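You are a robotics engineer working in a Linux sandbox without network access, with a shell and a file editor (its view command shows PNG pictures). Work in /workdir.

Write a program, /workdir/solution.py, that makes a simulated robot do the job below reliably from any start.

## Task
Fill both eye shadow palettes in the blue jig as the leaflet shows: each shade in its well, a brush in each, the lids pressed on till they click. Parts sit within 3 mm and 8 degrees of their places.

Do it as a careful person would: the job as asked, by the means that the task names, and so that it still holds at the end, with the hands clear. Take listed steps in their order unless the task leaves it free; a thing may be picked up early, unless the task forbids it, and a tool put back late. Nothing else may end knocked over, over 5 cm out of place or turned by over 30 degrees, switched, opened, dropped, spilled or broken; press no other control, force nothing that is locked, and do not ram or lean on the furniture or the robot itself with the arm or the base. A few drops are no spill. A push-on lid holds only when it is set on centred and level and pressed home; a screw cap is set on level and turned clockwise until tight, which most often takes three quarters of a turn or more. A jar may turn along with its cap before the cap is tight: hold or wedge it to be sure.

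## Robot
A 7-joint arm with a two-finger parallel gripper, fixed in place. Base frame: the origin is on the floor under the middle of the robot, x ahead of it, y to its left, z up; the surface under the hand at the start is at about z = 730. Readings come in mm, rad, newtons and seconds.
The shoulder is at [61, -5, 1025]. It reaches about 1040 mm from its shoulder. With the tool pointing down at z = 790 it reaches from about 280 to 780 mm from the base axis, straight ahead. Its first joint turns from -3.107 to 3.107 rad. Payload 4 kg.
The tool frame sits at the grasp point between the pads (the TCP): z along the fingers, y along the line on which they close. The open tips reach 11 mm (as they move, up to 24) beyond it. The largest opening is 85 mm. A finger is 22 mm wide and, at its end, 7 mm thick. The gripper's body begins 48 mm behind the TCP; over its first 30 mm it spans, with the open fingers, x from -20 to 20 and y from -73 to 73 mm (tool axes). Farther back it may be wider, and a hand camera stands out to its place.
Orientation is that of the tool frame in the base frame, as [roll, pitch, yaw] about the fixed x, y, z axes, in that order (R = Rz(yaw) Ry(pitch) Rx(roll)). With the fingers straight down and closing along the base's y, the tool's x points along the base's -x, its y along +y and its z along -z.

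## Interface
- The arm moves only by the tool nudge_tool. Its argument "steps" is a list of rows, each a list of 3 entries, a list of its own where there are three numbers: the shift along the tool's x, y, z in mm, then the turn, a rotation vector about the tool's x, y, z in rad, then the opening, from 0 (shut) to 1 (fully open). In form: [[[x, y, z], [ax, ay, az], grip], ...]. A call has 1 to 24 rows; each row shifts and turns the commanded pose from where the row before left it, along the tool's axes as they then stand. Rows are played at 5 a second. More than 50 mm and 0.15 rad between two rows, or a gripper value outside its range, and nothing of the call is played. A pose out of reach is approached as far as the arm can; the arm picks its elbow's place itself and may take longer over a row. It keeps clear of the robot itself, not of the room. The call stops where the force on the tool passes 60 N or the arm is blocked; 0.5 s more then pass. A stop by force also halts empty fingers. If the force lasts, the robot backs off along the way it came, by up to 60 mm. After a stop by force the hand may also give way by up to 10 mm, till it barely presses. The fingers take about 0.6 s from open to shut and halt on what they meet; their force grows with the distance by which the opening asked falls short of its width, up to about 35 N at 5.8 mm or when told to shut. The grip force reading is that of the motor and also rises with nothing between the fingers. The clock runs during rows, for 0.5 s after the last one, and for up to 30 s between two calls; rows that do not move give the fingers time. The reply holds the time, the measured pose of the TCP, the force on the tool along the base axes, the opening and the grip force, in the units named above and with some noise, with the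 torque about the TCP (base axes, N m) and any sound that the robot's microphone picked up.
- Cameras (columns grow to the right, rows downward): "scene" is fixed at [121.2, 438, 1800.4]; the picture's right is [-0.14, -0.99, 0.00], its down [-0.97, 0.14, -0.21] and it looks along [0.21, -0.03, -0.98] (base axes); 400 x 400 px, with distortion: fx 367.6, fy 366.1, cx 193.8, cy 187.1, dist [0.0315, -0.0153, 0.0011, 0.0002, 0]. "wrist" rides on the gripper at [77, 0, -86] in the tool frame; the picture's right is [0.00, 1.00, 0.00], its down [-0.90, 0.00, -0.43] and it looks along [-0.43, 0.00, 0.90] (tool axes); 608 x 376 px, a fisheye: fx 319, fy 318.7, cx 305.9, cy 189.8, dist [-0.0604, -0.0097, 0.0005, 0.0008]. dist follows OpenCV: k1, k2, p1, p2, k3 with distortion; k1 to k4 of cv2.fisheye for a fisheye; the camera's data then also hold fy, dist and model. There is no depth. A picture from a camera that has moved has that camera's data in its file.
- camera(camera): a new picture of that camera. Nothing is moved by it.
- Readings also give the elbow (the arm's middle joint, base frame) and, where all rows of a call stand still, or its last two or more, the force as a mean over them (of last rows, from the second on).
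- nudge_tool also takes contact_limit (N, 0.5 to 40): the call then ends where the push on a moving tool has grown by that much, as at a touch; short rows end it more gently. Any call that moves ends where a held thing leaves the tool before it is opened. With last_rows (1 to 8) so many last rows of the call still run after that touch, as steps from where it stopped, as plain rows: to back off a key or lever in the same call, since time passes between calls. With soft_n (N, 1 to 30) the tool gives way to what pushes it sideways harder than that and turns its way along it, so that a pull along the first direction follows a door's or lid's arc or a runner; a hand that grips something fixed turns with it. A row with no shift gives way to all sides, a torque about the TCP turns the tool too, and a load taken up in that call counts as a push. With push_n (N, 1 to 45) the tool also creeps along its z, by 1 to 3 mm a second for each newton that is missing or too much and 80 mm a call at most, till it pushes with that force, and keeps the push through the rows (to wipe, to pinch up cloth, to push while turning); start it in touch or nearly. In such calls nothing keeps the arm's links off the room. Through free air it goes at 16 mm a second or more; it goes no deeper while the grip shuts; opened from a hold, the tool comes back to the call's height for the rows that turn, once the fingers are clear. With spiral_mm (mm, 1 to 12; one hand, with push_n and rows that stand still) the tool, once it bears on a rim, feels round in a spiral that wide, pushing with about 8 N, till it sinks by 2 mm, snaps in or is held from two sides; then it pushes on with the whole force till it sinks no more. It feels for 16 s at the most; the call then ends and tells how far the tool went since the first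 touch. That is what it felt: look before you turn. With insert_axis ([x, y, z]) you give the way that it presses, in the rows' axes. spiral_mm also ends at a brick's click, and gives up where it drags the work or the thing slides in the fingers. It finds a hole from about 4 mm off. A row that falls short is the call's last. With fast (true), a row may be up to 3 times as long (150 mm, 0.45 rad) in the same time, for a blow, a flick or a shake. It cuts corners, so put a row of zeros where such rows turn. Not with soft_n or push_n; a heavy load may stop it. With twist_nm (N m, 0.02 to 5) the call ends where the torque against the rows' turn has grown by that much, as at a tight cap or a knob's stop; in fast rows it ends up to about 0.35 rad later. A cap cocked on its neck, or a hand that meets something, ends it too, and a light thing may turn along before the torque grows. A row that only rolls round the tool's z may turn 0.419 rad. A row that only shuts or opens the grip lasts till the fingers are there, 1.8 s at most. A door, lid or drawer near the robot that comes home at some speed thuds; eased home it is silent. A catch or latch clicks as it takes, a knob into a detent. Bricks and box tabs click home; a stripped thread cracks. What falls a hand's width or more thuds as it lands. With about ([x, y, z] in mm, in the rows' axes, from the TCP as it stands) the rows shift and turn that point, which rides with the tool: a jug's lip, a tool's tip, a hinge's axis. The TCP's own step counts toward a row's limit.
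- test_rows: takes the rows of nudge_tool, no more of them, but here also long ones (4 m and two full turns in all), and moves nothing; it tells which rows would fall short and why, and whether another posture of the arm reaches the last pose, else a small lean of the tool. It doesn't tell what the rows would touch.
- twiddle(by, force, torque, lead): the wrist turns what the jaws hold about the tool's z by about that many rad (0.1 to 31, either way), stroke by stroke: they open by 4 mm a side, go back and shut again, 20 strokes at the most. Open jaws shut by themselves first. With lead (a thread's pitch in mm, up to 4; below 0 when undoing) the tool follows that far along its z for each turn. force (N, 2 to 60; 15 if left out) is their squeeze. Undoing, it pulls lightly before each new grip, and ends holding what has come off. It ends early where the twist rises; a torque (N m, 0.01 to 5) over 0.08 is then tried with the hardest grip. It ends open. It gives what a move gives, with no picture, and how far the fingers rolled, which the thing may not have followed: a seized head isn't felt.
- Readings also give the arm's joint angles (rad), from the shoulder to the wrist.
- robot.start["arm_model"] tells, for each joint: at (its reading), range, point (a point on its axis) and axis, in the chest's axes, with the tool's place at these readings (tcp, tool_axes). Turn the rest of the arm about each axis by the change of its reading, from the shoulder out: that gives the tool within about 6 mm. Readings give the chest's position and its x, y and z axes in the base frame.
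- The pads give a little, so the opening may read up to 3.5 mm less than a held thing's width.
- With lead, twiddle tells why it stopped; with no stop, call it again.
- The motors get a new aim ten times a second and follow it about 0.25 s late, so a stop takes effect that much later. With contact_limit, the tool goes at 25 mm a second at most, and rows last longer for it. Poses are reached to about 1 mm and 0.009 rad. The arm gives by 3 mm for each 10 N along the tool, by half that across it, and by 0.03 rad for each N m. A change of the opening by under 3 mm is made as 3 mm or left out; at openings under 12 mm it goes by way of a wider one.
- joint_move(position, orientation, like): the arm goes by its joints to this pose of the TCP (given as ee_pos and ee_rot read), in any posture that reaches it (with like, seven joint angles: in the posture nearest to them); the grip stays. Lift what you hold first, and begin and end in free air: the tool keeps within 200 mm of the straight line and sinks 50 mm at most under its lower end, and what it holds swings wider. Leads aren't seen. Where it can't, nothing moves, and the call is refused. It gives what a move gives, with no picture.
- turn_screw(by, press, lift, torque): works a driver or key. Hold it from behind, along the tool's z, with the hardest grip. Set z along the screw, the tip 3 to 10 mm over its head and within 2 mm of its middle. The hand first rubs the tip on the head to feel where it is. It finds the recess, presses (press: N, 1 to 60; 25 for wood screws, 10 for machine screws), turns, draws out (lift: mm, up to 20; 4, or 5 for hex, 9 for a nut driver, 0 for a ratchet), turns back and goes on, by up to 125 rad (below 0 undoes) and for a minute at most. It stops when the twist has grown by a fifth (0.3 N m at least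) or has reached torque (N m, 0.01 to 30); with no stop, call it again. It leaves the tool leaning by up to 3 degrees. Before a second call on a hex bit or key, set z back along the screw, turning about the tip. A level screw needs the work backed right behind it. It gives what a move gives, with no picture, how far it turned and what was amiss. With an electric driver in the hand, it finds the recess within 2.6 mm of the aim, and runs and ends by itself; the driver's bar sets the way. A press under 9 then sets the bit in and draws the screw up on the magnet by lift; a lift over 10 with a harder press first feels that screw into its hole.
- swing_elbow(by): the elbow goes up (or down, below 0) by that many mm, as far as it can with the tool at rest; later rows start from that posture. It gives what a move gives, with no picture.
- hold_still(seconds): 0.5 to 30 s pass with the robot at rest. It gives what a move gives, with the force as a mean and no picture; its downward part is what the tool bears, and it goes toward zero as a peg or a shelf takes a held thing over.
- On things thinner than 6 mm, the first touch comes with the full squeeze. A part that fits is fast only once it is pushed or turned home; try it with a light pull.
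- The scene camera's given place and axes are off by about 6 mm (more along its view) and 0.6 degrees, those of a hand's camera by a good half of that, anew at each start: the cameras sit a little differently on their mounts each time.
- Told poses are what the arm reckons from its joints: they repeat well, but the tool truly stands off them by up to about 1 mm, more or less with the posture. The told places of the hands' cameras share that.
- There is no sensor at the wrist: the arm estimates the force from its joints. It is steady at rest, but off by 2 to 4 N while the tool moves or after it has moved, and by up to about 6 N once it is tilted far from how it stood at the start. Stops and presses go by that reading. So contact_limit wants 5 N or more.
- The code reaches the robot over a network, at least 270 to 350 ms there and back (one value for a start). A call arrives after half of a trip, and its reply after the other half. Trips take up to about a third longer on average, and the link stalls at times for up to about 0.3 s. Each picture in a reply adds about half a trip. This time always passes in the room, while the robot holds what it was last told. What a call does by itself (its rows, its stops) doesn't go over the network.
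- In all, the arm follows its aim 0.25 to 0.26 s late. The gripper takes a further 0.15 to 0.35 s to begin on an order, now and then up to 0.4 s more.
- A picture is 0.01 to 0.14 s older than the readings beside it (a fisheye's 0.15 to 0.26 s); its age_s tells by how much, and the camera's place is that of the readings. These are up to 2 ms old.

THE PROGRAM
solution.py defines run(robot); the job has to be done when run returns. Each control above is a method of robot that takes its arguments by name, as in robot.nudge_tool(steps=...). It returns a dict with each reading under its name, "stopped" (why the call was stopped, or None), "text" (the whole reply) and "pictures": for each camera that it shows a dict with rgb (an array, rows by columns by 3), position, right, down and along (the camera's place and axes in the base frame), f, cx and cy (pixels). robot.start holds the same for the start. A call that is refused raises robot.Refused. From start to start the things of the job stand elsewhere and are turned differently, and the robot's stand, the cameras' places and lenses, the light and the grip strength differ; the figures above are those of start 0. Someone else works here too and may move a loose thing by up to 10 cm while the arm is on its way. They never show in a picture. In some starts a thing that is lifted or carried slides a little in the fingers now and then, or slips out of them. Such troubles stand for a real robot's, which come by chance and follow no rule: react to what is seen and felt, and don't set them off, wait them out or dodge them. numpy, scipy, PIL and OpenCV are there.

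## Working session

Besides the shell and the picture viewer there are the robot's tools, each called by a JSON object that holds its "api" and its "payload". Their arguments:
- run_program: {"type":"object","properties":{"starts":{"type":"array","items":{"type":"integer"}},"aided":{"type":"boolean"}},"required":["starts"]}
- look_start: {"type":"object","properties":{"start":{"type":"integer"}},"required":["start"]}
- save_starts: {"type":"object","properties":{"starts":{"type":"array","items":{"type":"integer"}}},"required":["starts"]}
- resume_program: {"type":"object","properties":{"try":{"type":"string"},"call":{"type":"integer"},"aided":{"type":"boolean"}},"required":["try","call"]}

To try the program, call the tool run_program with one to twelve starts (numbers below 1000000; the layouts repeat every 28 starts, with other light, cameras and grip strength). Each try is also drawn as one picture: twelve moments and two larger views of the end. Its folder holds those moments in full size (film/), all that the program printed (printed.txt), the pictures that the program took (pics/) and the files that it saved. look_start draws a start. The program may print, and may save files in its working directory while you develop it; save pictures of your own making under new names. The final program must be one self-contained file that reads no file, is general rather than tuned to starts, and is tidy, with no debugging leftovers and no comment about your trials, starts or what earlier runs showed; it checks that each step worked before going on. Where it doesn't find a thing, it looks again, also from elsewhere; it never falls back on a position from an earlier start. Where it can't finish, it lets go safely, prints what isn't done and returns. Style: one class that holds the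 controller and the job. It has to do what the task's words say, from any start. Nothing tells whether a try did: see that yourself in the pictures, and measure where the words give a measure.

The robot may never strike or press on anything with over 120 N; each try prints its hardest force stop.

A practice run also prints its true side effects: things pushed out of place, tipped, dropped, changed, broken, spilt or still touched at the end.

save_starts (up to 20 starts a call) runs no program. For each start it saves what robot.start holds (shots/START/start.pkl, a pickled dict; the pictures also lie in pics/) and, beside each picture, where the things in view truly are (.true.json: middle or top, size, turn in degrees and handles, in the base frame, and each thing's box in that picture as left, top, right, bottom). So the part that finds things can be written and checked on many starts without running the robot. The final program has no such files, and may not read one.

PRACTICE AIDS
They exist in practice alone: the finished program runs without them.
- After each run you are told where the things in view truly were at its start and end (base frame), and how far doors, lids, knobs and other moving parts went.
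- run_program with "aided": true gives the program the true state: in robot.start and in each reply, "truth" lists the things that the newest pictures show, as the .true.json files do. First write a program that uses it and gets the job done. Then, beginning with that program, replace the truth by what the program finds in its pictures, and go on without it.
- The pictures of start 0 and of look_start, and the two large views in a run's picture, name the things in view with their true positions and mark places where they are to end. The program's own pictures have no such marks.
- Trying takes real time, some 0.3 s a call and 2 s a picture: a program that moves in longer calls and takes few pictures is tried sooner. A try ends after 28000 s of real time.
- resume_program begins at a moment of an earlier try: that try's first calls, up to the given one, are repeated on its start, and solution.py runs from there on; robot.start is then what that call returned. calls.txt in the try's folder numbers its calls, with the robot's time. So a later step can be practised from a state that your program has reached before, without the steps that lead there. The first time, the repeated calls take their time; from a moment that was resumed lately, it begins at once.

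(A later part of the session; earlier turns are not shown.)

```bash
cd /workdir && cat src/50_parts.py
```

```text
    # ------------------------------------------------------------------ finding the parts

    def list_parts(self):
        """The parts in the order of the work. Each one's place is given in the frame of the jig or its case.

        bite is how far above its underside the finger tips take a part; astray marks one that doesn't lie flat on
        the table, last is where it was lost and shunned lists the headings at which a finger met something.
        """
        def part(name, kind, half, height, bite, place, case=None, colour=None):
            return SimpleNamespace(name=name, kind=kind, half=half, height=height, bite=bite, place=place,
                                   case=case, colour=colour, pose=None, astray=False, last=None, shunned=[],
                                   tries=0, done=False)

        cases, pans, brushes, lids = [], [], [], []
        for colour, (nest, shades) in LEAFLET.items():
            case = part(f"{colour} case", "case", CASE_HALF, DECK, 1.4, (0, nest, JIG_THICK), colour=colour)
            cases.append(case)
            pans += [part(f"{shade} pan", "pan", (PAN_RADIUS, PAN_RADIUS), PAN_HEIGHT, 3.8,
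                          ((well - 2.5) * WELL_PITCH, WELL_Y, WELL_FLOOR), case, shade)
                     for well, shade in enumerate(shades)]
            brushes.append(part(f"brush of the {colour} case", "brush", BRUSH_HALF, 2 * BRUSH_HALF[1], 0.2,
                                (0, SLOT_Y, SLOT_FLOOR), case))
            lids.append(part(f"lid of the {colour} case", "lid", CASE_HALF, LID_HEIGHT, 3.0, (0, 0, LEDGE), case))
        return cases + pans + brushes + lids

    def candidates(self, part, chart, anywhere):
        """The places in a chart that look most like a part: a list of (score, pose)."""
        light, hue = self.split(chart.tone)
        half, rim, count = part.half, 0.0, 3
        if part.kind == "pan":
            inside = self.likeness(chart.tone, SHADES[part.colour], 0.15, shadow=0.4 if anywhere else 0.15)
            inside *= np.clip(np.abs(chart.tone).max(-1) / 0.15, 0, 1) ** 2
            half, count = (10.0, 10.0), 3 if anywhere else 6
        elif part.kind == "case":
            inside = np.clip(light / 0.25 if part.colour == "white" else -light / 0.6, 0, 1) * (hue < 0.15)
        elif part.kind == "brush":
            inside, half = self.likeness(chart.tone, HANDLE_COLOUR, 0.3, 0.1), (HANDLE_END, 3.0)
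        else:
            inside, rim = np.clip(ndimage.white_tophat(chart.tone @ GOLD, 8) / 0.15 - 0.3, 0, 1), 3.0
        outside = (1 - inside) * (0.6 + 0.4 * self.likeness(chart.tone, (1, 1, 1), 0.2, 0.1))
        inside, outside = np.where(chart.seen, inside, 0.3), np.where(chart.seen, outside, 0.5)
        found = self.best_places(inside, outside, chart.points, half, rim, count)
        if part.kind == "pan" and anywhere:
            # On something of its own colour a pan shows only by its rim.
            found += self.best_places(1 - inside, inside, chart.points, (PAN_RADIUS - 0.5,) * 2, 0.8, 2)
        if part.kind == "case":
            found += [(score, pose + HALF_TURN) for score, pose in found]
        return found

    def brush_outline(self, eye):
        """The two sides of the handle and both ends of both ferrules."""
        radius = BRUSH_HALF[1]
        facing = np.arctan2(eye[1], eye[2] - radius)
        edges = []
        for sign in (-1, 1):
            x = np.linspace(4 - HANDLE_END, HANDLE_END - 4, 26)
            angle = np.full_like(x, facing + sign * 1.55)
            edges.append((np.c_[x, radius * np.sin(angle), radius * (1 + np.cos(angle))],
                          np.tile([-sign, 0.0, 0.0], (len(x), 1)), SALMON))
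            angle = facing + np.linspace(-0.6, 0.6, 5)
            for x, tint in ((HANDLE_END, -GOLD), (FERRULE_END, GOLD)):
                edges.append((np.c_[np.full(5, sign * x), radius * np.sin(angle), radius * (1 + np.cos(angle))],
                              sign * np.c_[np.zeros(5), np.cos(angle), -np.sin(angle)], tint))
        return edges

    def outline_of(self, part):
        """A function that gives a part's edges as seen from an eye, each with the tint that falls across it."""
        def pan(_):
            shade = np.array(SHADES[part.colour])
            hue = shade - shade.mean()
            tint = 1.4 * hue / np.linalg.norm(hue)
            tint = {"black": -LIGHT, "brown": (tint - LIGHT) / 2, "grey": np.zeros(3)}.get(part.colour, tint)
            return [self.circle(0, 0, PAN_HEIGHT, POWDER_RADIUS, 72) + (tint,)]

        def case(eye):
            tint = (LIGHT if part.colour == "white" else -LIGHT) - BLUE
            walls = self.box_outline(CASE_HALF, [(0, 0), (0, LEDGE), (-DECK_INSET, DECK)], eye, 5)
            points, directions = self.box_outline(SLOT_HALF, [(0, DECK)], eye, 2, spacing=6)
            wells = [self.circle(x * WELL_PITCH, WELL_Y, DECK, WELL_RADIUS, 20) for x in np.arange(-2.5, 3)]
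            return [walls + (tint,), (points + [0, SLOT_Y, 0], directions, -LIGHT)] + [
                well + (-LIGHT,) for well in wells]

        def lid(eye):
            return [self.box_outline(CASE_HALF, [(0, 0), (0, SKIRT_HEIGHT)], eye, 5) + (GOLD,)]

        return {"pan": pan, "case": case, "lid": lid, "brush": self.brush_outline}[part.kind]

    def fit_part(self, part, views, pose, slack, reaches=(10, 5, 3, 2)):
        """Fit a part from several starts round a pose; the best pose and the share of its outline that matched."""
        starts = [pose]
        if part.kind != "pan":
            starts += [pose + np.r_[x * self.unit(pose[5]), 0, 0, 0] for x in (-7, 7)]
            if slack[2] > 1:
                starts += [start - np.r_[5 * UP, 0, 0, 0] for start in starts]
        elif slack[3] > 0.2:
            starts += [pose + np.r_[3 * UP, 0.6 * self.unit(way)] for way in np.arange(6) * np.pi / 3]
        best, best_share = pose, 0.0
        for start in starts:
            fitted, share = self.fit(views, self.outline_of(part), start, slack, reaches)
            if share > best_share + 0.02:
                best, best_share = fitted, share
            if best_share > 0.92:
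                break
        return best, best_share

    def shade_at(self, chart, pose):
        """The shade that the chart shows at a pose, if any."""
        disc = (np.linalg.norm((chart.points - pose[:3])[..., :2], axis=-1) < 7) & chart.seen
        if not disc.any():
            return None
        tone = np.median(chart.tone[disc], 0)
        likes = {name: self.likeness(tone, colour, shadow=0.4) for name, colour in SHADES.items()}
        return max(likes, key=likes.get) if max(likes.values()) > 0.2 else None

    def spot(self, part, chart, views, level, near=None, anywhere=False):
        """The best match for a part in a chart, apart from the known parts of its kind: (merit, pose or None).

        The part lies flat at the level; with anywhere, only near that level and maybe askew. near is a pose
        where it is expected.
        """
        pan = part.kind == "pan"
        slack = np.array([5, 5, 0, 0, 0, 0 if pan else 0.06], float)
        if anywhere:
            slack[2:5] = 5, 0 if part.kind == "brush" else 0.3, 0.3 if pan else 0.1
        others = [other.pose[:3] for other in self.parts
                  if other is not part and other.kind == part.kind and other.pose is not None]
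        guesses = self.candidates(part, chart, anywhere) + ([] if near is None else [(0.5, near.copy())])
        best, best_merit = None, 0.0
        for score, guess in guesses:
            guess[2] = level
            showing = [view for view in views if self.from_above(view, self.grid(guess, part.half, 9))[1].mean() > 0.5]
            if score < (0.1 if anywhere else 0.25) or len(showing) <= anywhere or (
                    self.to_tall is not None and self.read_map(self.to_tall, guess[None, :3])[0] < 16):
                continue
            showing.sort(key=lambda view: np.linalg.norm(view.origin - guess[:3]))
            pose, share = self.fit_part(part, showing[:3], guess, slack)
            if (share < (0.6 if pan and (anywhere or near is not None) else 0.4)
                    or pan and self.shade_at(chart, pose) != part.colour
                    or any(np.linalg.norm(pose[:3] - other) < (7 if pan else 20) for other in others)):
                continue
            merit = share + (0.2 * score if anywhere else score - 0.2 * (self.room(pose[:3], level, part) < 0))
            if near is not None and not anywhere:
                merit -= np.linalg.norm(pose[:2] - near[:2]) / 300
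            if merit > best_merit:
                best, best_merit = pose, merit
        return best_merit, best

    def survey(self, views=(), shift=0.0):
        """Look over the whole table for the parts whose place isn't known; map what stands in the way."""
        self.rise_to(170)
        self.gap = FULL_GAP
        views = list(views) + [self.look_from(x + shift, y - abs(shift) / 2, 200, turn) for x, y, turn in (
            (-130, -70, np.pi), (-170, 70, np.pi), (0, 0, -np.pi / 2), (130, -90, 0), (200, 70, 0))]
        chart = self.chart(views, self.jig, (660, 400), 2)
        # The grey pan is easily taken for a shadow, so it is sought among what all else leaves over.
        for part in sorted(self.parts, key=lambda part: part.colour == "grey"):
            if part.colour == "grey" and self.to_tall is None:
                self.map_table(chart)
            if part.pose is None:
                part.pose = self.spot(part, chart, views, self.table + BRUSH_REST * (part.kind == "brush"))[1]
                part.astray = False

    def look_round(self, centre):
        """Three pictures of a spot from different sides."""
        self.rise_to(110)
        self.gap = FULL_GAP
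        x, y, turn = np.mgrid[-150:151:25, -150:151:25, -0.6:0.61:0.2].reshape(3, -1)
        points = np.c_[centre[0] + x, centre[1] + y, np.full_like(x, self.table + 110)]
        views = []
        for heading in sorted(self.bearing(centre) - np.pi + np.array([-2.0, 0.0, 2.0]),
                              reverse=bool(self.heading > self.bearing(centre) - np.pi)):
            poses = np.c_[points, heading + turn, 0 * x]
            best = poses[np.argmin(self.hazard(poses) + np.hypot(x, y) / 40 + 3 * np.abs(turn))]
            self.travel(best[:3], *best[3:])
            views.append(self.look())
        return views

    def look_for(self, part, centre):
        """Look for a part round a spot, whatever it may lie on; notes its pose, or None."""
        views = self.look_round(centre)
        goal = self.goal_of(part)
        matches = []
        for level in self.table + np.array([0.0, 9.0, 18.0]):
            for view in views:
                chart = self.chart([view], np.r_[centre[:2], level], (140 + part.half[0],) * 2,
                                   1 if part.kind == "pan" else 2)
                matches.append(self.spot(part, chart, views, level, goal if abs(goal[2] - level) < 4.5 else None, True))
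        part.pose, part.astray = max(matches, key=lambda match: match[0])[1], True
        if part.pose is not None and self.room(part.pose[:3], self.table, part) > 0:
            for level in (self.table, self.table + BRUSH_REST)[:1 + (part.kind == "brush")]:
                if self.unevenness(part, level) < 2.5:
                    part.pose[2:5], part.astray = (level, 0, 0), False

    def unevenness(self, part, level):
        """How far a part's underside is off a level, at the most."""
        return abs(part.pose[2] - level) + np.hypot(*(part.half * np.sin(part.pose[[4, 3]])))

    def search(self, part):
        """Find a part anew: round where it was lost, on the jig, then all over the table."""
        for centre in () if part.last is None else (part.last, self.jig):
            self.look_for(part, centre)
            if part.pose is not None:
                if part.astray and np.linalg.norm(part.pose[:2] - centre[:2]) > 50:
                    self.look_for(part, part.pose)
                break
        if part.pose is None:
            self.survey(shift=40 * (part.tries % 3 - 1))
        if part.pose is None:
            raise RuntimeError("it was not found")

    def map_table(self, chart):
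        """Note the brush rest, and map the distances to the table's edge and to the tall things on it."""
        brushes = [part.pose for part in self.parts if part.kind == "brush" and part.pose is not None]
        if brushes:
            self.rest = np.r_[np.mean(brushes, 0)[:3], brushes[0][3:]]
        patches = ndimage.label(ndimage.binary_opening(chart.seen & ~chart.odd, iterations=4))[0]
        bare = patches == np.bincount(patches[patches > 0]).argmax()
        top = cv2.fillConvexPoly(np.zeros(bare.shape, np.uint8), cv2.convexHull(cv2.findNonZero(bare.view(np.uint8))), 1)
        self.to_edge = 2 * ndimage.distance_transform_edt(top)
        tall = chart.odd & (self.to_edge > 12) & (self.room(chart.points, self.table) > 14)
        blobs = ndimage.label(ndimage.binary_opening(tall, iterations=2))[0]
        self.to_tall = 2 * ndimage.distance_transform_edt((blobs == 0) | (np.bincount(blobs.ravel())[blobs] < 500))
```

```bash
cd /workdir && cat src/60_plan.py src/70_work.py
```

```text
    # ------------------------------------------------------------------ keeping clear

    def room(self, points, level, ignore=None):
        """How far points are from the flat things whose tops lie above a level."""
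        things = [(self.jig, JIG_HALF, JIG_THICK)]
        things += [(np.r_[self.to_base(self.jig, [x, y, 0]), self.jig[3:]], BRACKET_HALF, BRACKET_HEIGHT)
                   for x in (-BRACKET_X, BRACKET_X) for y in (-NEST_Y, NEST_Y)]
        things += [(part.pose, part.half, part.height) for part in self.parts
                   if part is not ignore and part.pose is not None]
        if self.rest is not None and (ignore is None or ignore.kind != "brush"):
            things.append((self.rest, (55, 32), 4))
        room = np.full(points.shape[:-1], 200.0)
        for pose, half, height in things:
            if pose[2] + height > level:
                local = np.abs(self.to_local(pose * [1, 1, 1, 0, 0, 1], points)[..., :2])
                out = np.linalg.norm(local, axis=-1) - half[0] if half[0] == half[1] else np.linalg.norm(
                    np.maximum(local - half, 0), axis=-1) + np.minimum((local - half).max(-1), 0)
                room = np.minimum(room, out)
        return room

    def read_map(self, distances, points):
        """The values of a map of the table under some points."""
        local = self.to_local(self.jig, points)
        cells = [local[..., 1 - axis] / 2 + size // 2 for axis, size in enumerate(distances.shape)]
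        return ndimage.map_coordinates(distances, cells, order=1, mode="nearest")

    def hazard(self, poses):
        """A cost for each hand pose [x, y, z, heading, lean] that is near something tall or near the arm's limits."""
        points, headings, leans = poses[:, :3], poses[:, 3], poses[:, 4]
        balls = HAND_BALLS
        if self.held is not None and self.held.part.half[0] > 50:
            balls = np.vstack([balls] + [np.r_[self.held.offset + x * self.held.turn[:, 0], self.held.part.half[1]]
                                         for x in np.linspace(-0.85, 0.85, 5) * self.held.part.half[0]])
        spots = points[:, None] + np.einsum("nij,bj->nbi", self.hand_axes(headings, leans), balls[:, :3])
        near = np.clip(balls[:, 3] + 8 - self.read_map(self.to_tall, spots), 0, 60)
        twist = np.abs(headings - self.bearing(points) + np.pi) - (np.pi - 0.4)
        return (((near / 12) ** 2).sum(1) + (np.maximum(twist, 0) / 0.03) ** 2
                + (np.maximum(self.stretch(points, headings, leans) - ARM_SPAN, 0) / 2) ** 2)

    def travel(self, point, heading, lean):
        """Cross the table to a pose, by way of the point and with the turn where they are safest."""
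        if self.to_tall is None:
            self.go(point, heading, lean)
            return
        start, goal = np.r_[self.aim, self.heading, self.lean], np.r_[point, heading, lean]
        routes = [[start, goal]]
        for x in range(-300, 301, 60):
            for y in range(-100, 101, 50):
                via = np.r_[self.to_base(self.jig, [x, y, 0])[:2], max(start[2], goal[2])]
                before, after = np.r_[via, start[3:]], np.r_[via, goal[3:]]
                routes += [[start, before, goal], [start, after, goal], [start, before, after, goal]]
        costs = []
        for route in routes:
            cost = len(route) / 2
            for first, last in zip(route, route[1:]):
                length = np.linalg.norm((last - first) * [1, 1, 1, 100, 200])
                cost += length / 100 * (1 + 3 * self.hazard(np.linspace(first, last, 16)).mean())
            costs.append(cost)
        for pose in routes[int(np.argmin(costs))][1:]:
            self.go(pose[:3], *pose[3:])

    def plan_grip(self, part):
        """The best hand pose for taking a part where it lies, with the opening for it.

        A grip that is askew or far off the middle is rough: it only serves to lay the part where it is easier to take.
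        """
        width = 2 * part.half[1]
        if part.kind == "pan":
            ways = [(heading, 0.0, 0.0) for heading in self.jig[5] + np.arange(24) * np.pi / 12]
        else:
            aside = 0.0 if part.kind == "brush" else 10.0
            ways = [(part.pose[5] + flip, skew, back) for flip in (0, np.pi)
                    for skew in (0.0, -0.2, 0.2, -0.4, 0.4) for back in (aside, -0.3 * part.half[0], -0.6 * part.half[0])]
        yaws, skews, backs, leans = np.array([way + (lean,) for way in ways for lean in 0.08 * np.arange(-8, 4)]).T
        headings = self.unwind(yaws + skews, part.pose)
        axes = self.hand_axes(headings, leans)
        normal = self.turn_of(part.pose)[:, 2]
        middles = part.pose[:3] - backs[:, None] * (self.unit(yaws).T - np.outer(normal @ self.unit(yaws), UP))
        bank = np.abs(axes[..., 1] @ normal)
        edge, slant = np.clip(25 * leans, -7, 7), np.abs(leans)
        bites = part.bite - 4 * slant - part.astray * (2 + part.half[1] * bank)
        heights = np.maximum(bites, self.table + 1.4 - middles[:, 2]) + (FINGER_HALF - np.abs(edge)) * np.sin(slant)
        points = middles + heights[:, None] * UP - edge[:, None] * axes[..., 0] - self.tip_length(width) * axes[..., 2]
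        spans = (width + 2 * FINGER_HALF * np.abs(np.sin(skews))) / np.cos(skews)
        tips = [middles + x * self.unit(headings).T + side * (spans[:, None] / 2 + y) * axes[..., 1]
                for x in (-13, 0, 13) for y in (2, 2 + FINGER_THICK) for side in (-1, 1)]
        room = self.room(np.array(tips), part.pose[2] + part.bite, part).min(0)
        rough = (skews != 0) | (backs < 0) | part.astray
        costs = (self.hazard(np.c_[points, headings, leans]) + np.maximum(10 - room, 0) ** 2 / 8
                 + 20 * np.maximum(1 - room, 0) + 12 * rough + 10 * np.abs(skews) + 10 * slant + 40 * bank
                 + sum(15 * np.cos(headings - heading) ** 16 for heading in part.shunned)
                 + np.maximum(-backs, 0) / 30 + 0.15 * np.abs(headings - self.unwind(self.jig[5], self.jig)))
        best = int(np.argmin(costs))
        return SimpleNamespace(point=points[best], heading=headings[best], lean=leans[best], rough=bool(rough[best]),
                               gap=min(spans[best] + 2 * np.clip(room[best] / 2 + 2, 2.5, 6), FULL_GAP))

    def free_place(self, part):
        """A pose on the bare table, well within reach, where the held part can be laid down and taken again."""
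        x, y = np.mgrid[-330:331:15, -180:181:15].reshape(2, -1)
        middles = self.to_base(self.jig, np.c_[x, y, 0 * x])
        rim = np.array([(a * part.half[0], b * part.half[1], 0) for a in np.linspace(-1, 1, 9) for b in (-1, 0, 1)])
        points = middles[:, None] + rim @ self.turn_of(self.jig).T
        room = np.min([self.room(points, self.table, part), self.read_map(self.to_edge, points),
                       self.read_map(self.to_tall, points) - 40], 0).min(1)
        far = np.linalg.norm((middles - self.shoulder)[:, :2], axis=1)
        costs = (np.maximum(35 - room, 0) ** 2 / 10 + np.maximum(np.abs(far - 520) - 130, 0)
                 + np.linalg.norm(middles - self.tcp, axis=1) / 50)
        return np.r_[middles[np.argmin(costs)], 0, 0, self.jig[5]]

    # ------------------------------------------------------------------ taking and placing

    def goal_of(self, part):
        frame = self.jig if part.case is None else part.case.pose
        return np.r_[self.to_base(frame, part.place), 0, 0, frame[5]]

    def sits(self, part, tolerance):
        """Whether a part's pose is that of its place."""
        goal = self.goal_of(part)
        turn = 0 if part.kind == "pan" else self.wrap(part.pose[5] - goal[5], np.pi * (1 + (part.kind == "case")))
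        return (np.linalg.norm(part.pose[:2] - goal[:2]) < tolerance and abs(turn) * part.half[0] < tolerance
                and self.unevenness(part, goal[2]) < tolerance)

    def note_grip(self, part):
        """Keep a part's pose as it lies in the hand."""
        self.held = SimpleNamespace(part=part, offset=(part.pose[:3] - self.tcp) @ self.axes,
                                    turn=self.axes.T @ self.turn_of(part.pose))

    def held_pose(self):
        return np.r_[self.tcp + self.axes @ self.held.offset,
                     Rotation.from_matrix(self.axes @ self.held.turn).as_euler("xyz")]

    def hand_for(self, pose):
        """The hand's point, heading and lean that bring the held part to a pose."""
        heading, lean = self.heading_and_lean(self.turn_of(pose) @ self.held.turn.T, 0.0)
        lean = np.clip(lean, -MOST_LEAN, MOST_LEAN)
        point = pose[:3] - self.hand_axes(heading, lean) @ self.held.offset
        return point, self.unwind(heading, point), lean

    def easier_way_round(self, pose):
        """Of a pose and its half turn, the one that the arm brings the held part to more easily."""
        poses = [pose, pose + HALF_TURN]
        hands = np.array([np.r_[self.hand_for(option)] for option in poses])
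        twist = np.abs(hands[:, 3] - self.unwind(self.jig[5], self.jig))
        return poses[int(np.argmin(self.hazard(hands) + twist))]

    def holding(self):
        return self.held is not None and self.opening > self.gap + 3

    def check_grip(self):
        if not self.holding():
            raise RuntimeError("it is not in the fingers")

    def approach(self, part):
        """Bring the open hand over a part, looking for it anew till it is where it was thought to be."""
        for _ in range(4):
            grip = self.plan_grip(part)
            long = part.kind != "pan"
            above = grip.point + (50 if long else 26) * UP - (12 if long else 0) * self.unit(grip.heading)
            self.rise_to(above[2] - self.table)
            self.gap = min(grip.gap + 6, FULL_GAP)
            self.travel(self.within_reach(above, grip.heading, grip.lean), grip.heading, grip.lean)
            if part.astray:
                return grip
            view = self.look()
            expected = part.pose
            chart = self.chart([view], expected, (130 + part.half[0],) * 2, 2)
            pose = self.spot(part, chart, [view], expected[2], expected)[1]
            if pose is None:
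                raise RuntimeError("it is no longer where it was")
            part.pose = pose
            better = self.plan_grip(part)
            if np.linalg.norm(pose[:2] - expected[:2]) < 12 and (
                    not long or abs(self.wrap(pose[5] - expected[5], np.pi)) < 0.2):
                if np.linalg.norm(better.point - grip.point) > 12 or abs(better.heading - grip.heading) > 0.3:
                    self.travel(better.point + (self.aim[2] - better.point[2]) * UP, better.heading, better.lean)
                return better
        raise RuntimeError("it could not be seen clearly")

    def pick(self, part):
        """Take a part and lift it to the carrying height. Tells whether the grip is a rough one."""
        grip = self.approach(part)
        width = 2 * part.half[1]
        self.gap = grip.gap
        self.go(grip.point + (part.height + (16 if part.astray else 3)) * UP, grip.heading, grip.lean, rest=3)
        self.trim(0.8)
        touched = self.feel_down(grip.point, 7.0, 1.2 if part.astray else 2.0)
        if not touched and self.tcp[2] - grip.point[2] > 0.5:
            self.trim(0.8)
            touched = self.feel_down(grip.point, 7.0)
        if touched:
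            if self.tcp[2] - grip.point[2] > 1.5:
                part.shunned.append(grip.heading)
                if not part.astray:
                    raise RuntimeError("a finger landed on something")
            self.go(self.aim + (0.8 + self.tip_length(width) - self.tip_length(grip.gap)) * UP)
        self.set_gap(width - 12)
        # The pads square the part up and centre it between them.
        tips = self.tcp + self.tip_length(width) * self.axes[:, 2]
        yaw = self.heading if part.kind == "pan" else part.pose[5]
        along = (part.pose[:3] - tips) @ self.unit(yaw)
        yaw += self.wrap(self.heading - yaw, np.pi)
        pitch = np.arcsin(self.turn_of(part.pose)[:, 2] @ self.unit(yaw))
        part.pose = np.r_[(tips + along * self.unit(yaw))[:2], part.pose[2], 0, pitch, yaw]
        self.note_grip(part)
        self.check_grip()
        self.go(self.aim + (CARRY_HEIGHT[part.kind] + (0 if part.astray else self.table - part.pose[2])) * UP)
        self.check_grip()
        return grip.rough

    def carry(self, pose):
        """Bring the held part over a pose."""
        self.travel(*self.hand_for(np.r_[pose[:2], self.table + CARRY_HEIGHT[self.held.part.kind], pose[3:]]))
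        self.check_grip()

    def let_go(self):
        """Open a little and rise clear."""
        part, self.held = self.held.part, None
        self.set_gap(max(self.opening, 2 * part.half[1]) + 7)
        self.go(self.aim + (28 if part.kind == "pan" else 50) * UP)

    def lay_aside(self):
        """Lay the held part on the bare table."""
        part = self.held.part
        pose = self.easier_way_round(self.free_place(part))
        self.carry(pose)
        self.go(self.aim - (CARRY_HEIGHT[part.kind] - 20) * UP)
        self.feel_down(self.aim - 28 * UP, step=1.2)
        self.check_grip()
        part.pose, part.astray, part.shunned = pose, False, []
        self.let_go()

    def measure_grip(self):
        """See how the part lies in the fingers."""
        part = self.held.part
        slack = {"pan": [2, 2, 0.3, 0.01, 0.05, 0], "brush": [3, 3, 0.5, 0, 0.05, 0.03]}.get(
            part.kind, [4, 4, 3, 0, 0.05, 0.03])
        pose, share = self.fit_part(part, [self.look()], self.held_pose(), slack, (12, 6, 3, 2))
        self.check_grip()
        if share < 0.45:
            raise RuntimeError("it is not seen in the fingers")
        part.pose = pose
        self.note_grip(part)

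    def place(self, part):
        """Lower the held part into its place and let go."""
        goal = self.goal_of(part)
        if part.kind != "case":
            goal = self.easier_way_round(goal)
        self.carry(goal)
        for _ in range(3):
            self.measure_grip()
            point, heading, lean = self.hand_for(goal)
            if part.kind == "brush":
                # The fingers have no room beside the pans, so they let the brush go just above them.
                tips = point[2] - self.tip_length(self.opening) * np.cos(lean) - FINGER_HALF * abs(np.sin(lean))
                self.settle(point + (part.case.pose[2] + WELL_FLOOR + PAN_HEIGHT + 1.2 - tips) * UP, heading, lean)
                break
            self.settle(point + (LEAD_IN[part.kind] + 3.5) * UP, heading, lean)
            self.feel_down(point - 4 * UP)
            self.check_grip()
            if self.tcp[2] - point[2] < LEAD_IN[part.kind] - 1.5:
                break
            self.go(self.aim + 14 * UP)
        else:
            raise RuntimeError("it does not go into its place")
        part.pose = goal
        self.let_go()

    def check_place(self, part, view):
        """Measure a part where it belongs and tell whether it sits there."""
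        slack = [2, 2, 0, 0.1, 0.1, 0] if part.kind == "pan" else [2, 2, 0, 0, 0, 0.02]
        part.pose, share = self.fit_part(part, [view], self.goal_of(part), slack, (8, 4, 2, 2))
        return share > 0.5 and self.sits(part, 1.8 if part.kind == "case" else 2.3)

    def press_lid(self, lid):
        """Press a lid home with the shut fingers, harder each time, till it clicks."""
        above = self.goal_of(lid)[:3] + (LID_HEIGHT + self.tip_length(0) + 10) * UP
        heading = self.unwind(self.heading, above)
        self.gap = 0.0
        self.travel(above + 25 * UP, heading, 0.0)
        self.go(above)
        self.feel_down(above - 16 * UP)
        if self.tcp[2] < above[2] - 6.5:
            for force in (24, 36, 45):
                if not self.clicked:
                    self.move(self.aim, rest=8, push_n=force)
            if not self.clicked:
                self.move(self.aim - 3 * UP, step=0.5, rest=3)
        self.move(self.aim + 90 * UP, step=30, rest=4)
        self.trim(1.0)

    # ------------------------------------------------------------------ the job

    def check_filling(self, case):
        """Look at both halves of a case; what doesn't sit in it is to be done again. Tells whether all does."""
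        self.rise_to(70)
        self.gap = FULL_GAP
        views = [self.look_from(x, case.place[1], 70, 0) for x in (-105, -15)]
        filling = [part for part in self.parts if part.case is case and part.kind != "lid"]
        for part in filling:
            if not any(self.check_place(part, view) for view in views):
                part.done, part.pose, part.last = False, None, self.goal_of(part)
        return all(part.done for part in filling)

    def bring(self, part):
        """One try at getting a part into its place."""
        if part.pose is None:
            self.search(part)
        if not self.sits(part, 2.6):
            if part.kind == "lid" and part.tries == 1 and not self.check_filling(part.case):
                return
            self.clicked = False
            if self.pick(part):
                self.lay_aside()
                return
            self.place(part)
            if not self.check_place(part, self.look()):
                raise RuntimeError("it does not sit in its place")
        if part.kind == "lid":
            self.press_lid(part)
            if not self.clicked:
                part.astray = True
                self.pick(part)
                self.lay_aside()
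                self.check_filling(part.case)
                return
        part.pose[2:5] = self.goal_of(part)[2:5]
        part.done = True

    def recover(self, part):
        """After a failed step: lay down what is still held, or note where the part was lost, and rise clear."""
        self.come_to_rest()
        if self.holding():
            try:
                self.rise_to(65)
                self.lay_aside()
                return
            except RuntimeError:
                if self.holding():
                    self.feel_down(np.r_[self.aim[:2], self.table + 20], step=2.0)
        if self.held is not None or part.pose is not None:
            part.last = part.pose if self.held is None else self.held_pose()
        self.held = part.pose = None
        self.set_gap(max(self.opening + 7, self.gap))
        self.move(np.r_[self.aim[:2], max(self.aim[2], self.table + 80)])

    def next_part(self):
        """The first part that is still to be done and for which all is ready."""
        for part in self.parts:
            before = [other for other in self.parts if other is part.case
                      or part.kind == "lid" and other.case is part.case and other is not part]
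            if not part.done and part.tries < MOST_TRIES and all(other.done for other in before):
                return part
        return None

    def set_up(self):
        """Find the jig and the parts; tells whether that worked."""
        for _ in range(3):
            try:
                self.find_jig()
                self.survey(self.calibrate())
                return True
            except RuntimeError as trouble:
                print(f"Setting up: {trouble}.")
                self.move(np.r_[self.aim[:2], max(self.aim[2], self.table + 200)])
        return False

    def run(self):
        ready = self.set_up()
        while ready and (part := self.next_part()):
            part.tries += 1
            try:
                self.bring(part)
            except RuntimeError as trouble:
                print(f"The {part.name}: {trouble}.")
                self.recover(part)
        self.move(np.r_[self.aim[:2], max(self.aim[2], self.table + 150)])
        self.set_gap(FULL_GAP)
        left = [part.name for part in self.parts if not part.done]
        print(f"Not done: {', '.join(left)}." if left else "Both palettes are filled and shut.")


def run(robot):
    PaletteJob(robot).run()
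```

```bash
cd /workdir && cat devtail.py exp3.py exp5.py off.py tmp/show.py tmp/t17.py tmp/cut.py; ls runs
```

```text
# ---- development only
import pickle, time
class Dev(PaletteJob):
    def __init__(s, robot):
        s.log=[]; s.tag=''; s.trace=open('trace.txt','w')
        super().__init__(robot)
    def say(s,*a):
        print(*[np.round(x,2).tolist() if isinstance(x,(np.ndarray,float,np.floating)) else x for x in a],file=s.trace); s.trace.flush()
    def look(s):
        import inspect
        cam=s.robot.camera
        def spy(**k):
            r=cam(**k); s.truth=r.get('truth'); return r
        rob=s.robot; s.robot=SimpleNamespace(camera=spy,hold_still=rob.hold_still)
        try: v=super().look()
        finally: s.robot=rob
        v.tag=s.tag or '<'.join(f.function for f in inspect.stack()[1:4]); v.truth=s.truth; v.part=getattr(s,'cur',None); v.poses={p.name:None if p.pose is None else p.pose.copy() for p in s.parts}; v.held=None if s.held is None else s.held_pose(); v.index=len(s.log); s.log.append(v); s.say('LOOK',v.index,v.tag); return v
    def move(s,point,*a,**k):
        why=super().move(point,*a,**k); r=s.reply
        s.say('  mv',r['t'],np.array(point,float),'h',np.degrees(s.heading),'l',s.lean,'err',s.tcp-point,np.degrees(np.subtract(s.heading_and_lean(s.axes,s.heading),(s.heading,s.lean))),'F',r['force'],'o',r['opening'],r['gripper_force'],'q',np.array(r['joint angles']),(why or '')[:70],[l for l in r['text'].split('\n') if 'heard' in l] or '')
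        return why
    def fit_part(s,part,views,pose,*a,**k):
        p,sh=super().fit_part(part,views,pose,*a,**k)
        if not getattr(s,'quiet',0): s.say('  fit',[v.index for v in views],part.kind,p[:3],np.degrees(p[3:]),'moved',(p-pose)[:3],'share',sh)
        return p,sh
    def dump(s):
        out=[]
        for v in s.log:
            d=dict(vars(v)); d['rgb']=cv2.imencode('.png',v.rgb.astype(np.uint8))[1]; d['seen']=None; out.append(d)
        pickle.dump(dict(views=out,state={k:getattr(s,k,None) for k in ('mount','jig','table','shoulder','parts','rest','to_tall','to_edge')}),open('log.pkl','wb'))
    def look_for(s,p,c):
        s.quiet=1
        try: super().look_for(p,c)
        finally: s.quiet=0
        s.say('NOTE look_for',len(s.log)-3,None if p.pose is None else np.r_[p.pose[:3],np.degrees(p.pose[3:])].round().astype(int).tolist(),'astray' if p.astray else '')
    def recover(s,p):
        import sys
        s.say('FAIL',sys.exc_info()[1]); super().recover(p)
    def survey(s,*a,**k):
        s.quiet=1
        try: super().survey(*a,**k)
        finally: s.quiet=0
        s.say('SURVEY missing',[p.name for p in s.parts if p.pose is None])
    def press_lid(s,p):
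        super().press_lid(p); s.say('NOTE click',s.clicked)
    def bring(s,p):
        s.cur=p.name; s.say('BRING',p.name); return super().bring(p)
    def plan_grip(s,p):
        g=super().plan_grip(p); s.say('  grip',g.point,np.degrees(g.heading),g.lean,g.gap,g.rough); return g
def run(robot):
    s=Dev(robot)
    try: s.run()
    finally: s.dump()
class Drop(Dev):
    """test harness: lets each chosen part go once on its way, somewhere over or near the jig"""
    def carry(s,pose):
        p=s.held.part
        if s.left.get(p.name,0)>0 and np.linalg.norm(pose[:2]-s.goal_of(p)[:2])<1:
            s.left[p.name]-=1
            r=s.rng; g=s.to_local(s.jig,pose[:3])
            if p.kind=='pan': xy=[r.uniform(-110,120),r.uniform(-90,90)]
            elif p.kind=='brush': xy=[r.uniform(-25,25),r.uniform(-100,g[1])]
            else: xy=[r.uniform(-130,-5),g[1]+r.uniform(-25,45)]
            at=np.r_[s.to_base(s.jig,xy+[0]),0,0,pose[5]+r.normal(0,.2)]
            way=s.unit(s.jig[5]+{'pan':np.pi+r.normal(0,.6),'brush':np.pi/2}.get(p.kind,0))
            at[:3]-=35*way
            super().carry(at)
            s.gap=s.opening+8
            s.move(s.aim+90*way)
            s.say('NOTE DROP',np.round(xy).tolist())
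            raise RuntimeError('test drop')
        super().carry(pose)
    def look_for(s,p,c):
        super().look_for(p,c)
        key=p.name.replace(' pan',' eye').replace(' case',' pal') if p.kind in('pan','case') else 'double' if p.kind=='brush' else '?'
        T=[t for v in s.log[-3:] for t in v.truth if t['name'].startswith(key)]
        if T:
            t=min(T,key=lambda t:np.hypot(*(np.array(t['centre'][:2])-(c if p.pose is None else p.pose)[:2])))
            e='' if p.pose is None else (s.to_base(p.pose,[0,0,p.height/2])-t['centre']).round().astype(int).tolist()
            s.say('NOTE true',s.to_local(s.jig,t['centre']).round().astype(int).tolist(),'tilt',t['tilt'],'err',e)
def run(robot):
    s=Drop(robot); s.rng=np.random.default_rng(int(abs(robot.start['ee_pos'][0]*10))+SEED); s.left={p.name:1 for p in s.parts}
    import builtins; pr=builtins.print
    globals()['print']=lambda *a,**k: pr(*a,**k) if k or not str(a[0]).startswith('The ') else None
    try: s.run()
    finally: s.dump()
SEED=0
import sys; sys.path.insert(0,'/workdir')
import pickle, glob, time, numpy as np, cv2
from types import SimpleNamespace
import job
from job import *
np.set_printoptions(precision=2,suppress=True,linewidth=200)
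def save(name,rgb):
    rgb=np.clip(rgb,0,255).astype(np.uint8); cv2.imwrite(name,np.ascontiguousarray(rgb[:,:,::-1]) if rgb.ndim==3 else rgb)
def load(run):
    d=pickle.load(open(f'/workdir/runs/{run}/log.pkl','rb'))
    s=PaletteJob(SimpleNamespace(start=pickle.load(open('/workdir/shots/0/start.pkl','rb'))))
    for k,v in d['state'].items():
        if v is not None: setattr(s,k,v)
    V=[]
    for v in d['views']:
        v=SimpleNamespace(**v); v.rgb=cv2.imdecode(v.rgb,1).astype(np.float32); v.seen=np.ones(v.rgb.shape[:2],np.uint8)
        s.place_camera(v,s.mount); s.mask_hand(v); V.append(v)
    return s,V
def sheet(ims,cols):
    h=max(i.shape[0] for i in ims); w=max(i.shape[1] for i in ims); out=np.zeros((h*-(-len(ims)//cols),w*cols,3),np.float32)
    for k,i in enumerate(ims):
        if i.ndim==2: i=np.dstack([i]*3)
        out[k//cols*h:k//cols*h+i.shape[0],k%cols*w:k%cols*w+i.shape[1]]=i
    return out
def up(v): return v.rgb[::-1,::-1]
import sys; sys.path.insert(0,'/workdir')
from off import *
ims=[]; cache={}
for a in sys.argv[1:]:
    r,i=a.split(':')
    if r not in cache: cache[r]=load(r)
    s,V=cache[r]
    for k in i.split(','):
        v=V[int(k)]; im=np.ascontiguousarray(v.rgb.copy()); cv2.putText(im,f'{r} {k}',(5,15),0,.5,(255,255,0),1); ims.append(im)
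        if v.part and v.truth:
            key=v.part.split()[0]
            print(r,k,v.tag,[{k:x for k,x in t.items() if k not in('box','boxes','name','handles')} for t in v.truth if t['name'].startswith(key)])
save('tmp/a.png',sheet(ims,2))
import sys; sys.path.insert(0,'/workdir')
from off import *
run=sys.argv[1]; s,V=load(run); only=set(map(int,sys.argv[2:]))
for i in range(0,len(V),3):
    vs=V[i:i+3]
    if only and vs[0].index not in only: continue
    for p in s.parts: p.pose=vs[0].poses[p.name]
    p=[p for p in s.parts if p.name==vs[0].part][0]; s.look_round=lambda c:vs
    c=np.mean([v.tcp for v in vs],0); t0=time.time(); s.look_for(p,c)
    key=p.name.replace(' pan',' eye').replace(' case',' pal') if p.kind in('pan','case') else 'double' if p.kind=='brush' else '?'
    T=[t for v in vs for t in v.truth if t['name'].startswith(key)]; tilt=None; e=None
    if T:
        t=min(T,key=lambda t:np.hypot(*(np.array(t['centre'][:2])-(c if p.pose is None else p.pose)[:2]))); tilt=t['tilt']
        if p.pose is not None: e=(s.to_base(p.pose,[0,0,p.height/2])-t['centre']).round().astype(int).tolist()
    mine=None if p.pose is None else round(np.degrees(np.arccos(s.turn_of(p.pose)[2,2])))
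    if only or p.pose is None or e is None or max(map(abs,e))>1 or p.kind!='brush' and abs(mine-tilt)>3 or tilt>12: print(vs[0].index,p.name,'true',tilt,'mine',mine,e,'astray' if p.astray else 'flat','%.0fs'%(time.time()-t0),flush=True)
import sys; sys.path.insert(0,'/workdir')
from off import *
# keep only the look-round triples of a run, to load quickly
for run in sys.argv[1:]:
    d=pickle.load(open(f'/workdir/runs/{run}/log.pkl','rb')); V=d['views']; keep=[]; seen=set(); i=0
    while i<len(V):
        if V[i]['tag'].startswith('look_round') and i+2<len(V):
            key=V[i]['part']; k=key.replace(' pan',' eye').replace(' case',' pal') if ' of ' not in key else 'double' if 'brush' in key else '?'
            T=[t for v in V[i:i+3] for t in v['truth'] if t['name'].startswith(k)]
            sig=(key,tuple(sorted({tuple(t['centre']) for t in T})))
            if sum(x==sig for x in seen if 0)==0 and (sig,0) not in seen or (sig,1) not in seen:
                seen.add((sig,int((sig,0) in seen))); keep+=V[i:i+3]
            i+=3
        else: i+=1
    import os; os.makedirs(f'/workdir/runs/{run}r',exist_ok=True); d['views']=keep; pickle.dump(d,open(f'/workdir/runs/{run}r/log.pkl','wb')); print(run,[v['index'] for v in keep[::3]])
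002_start8
003_start8
004_start8
005_start8
006_start0
006_start13
006_start3
006_start9
007_start1
007_start13
007_start16
007_start2
007_start4
007_start5
007_start6
007_start7
008_start1
009_start1
010_start0
010_start16
010_start3
010_start9
011_start0
012_start13
012_start16
012_start3
012_start9
013_start16
013_start3
013_start9
014_start13
014_start13r
014_start2
014_start2r
015_start5
015_start6
015_start7
015_start9
016_start32
016_start36
016_start38
016_start39
016_start40
016_start42
```

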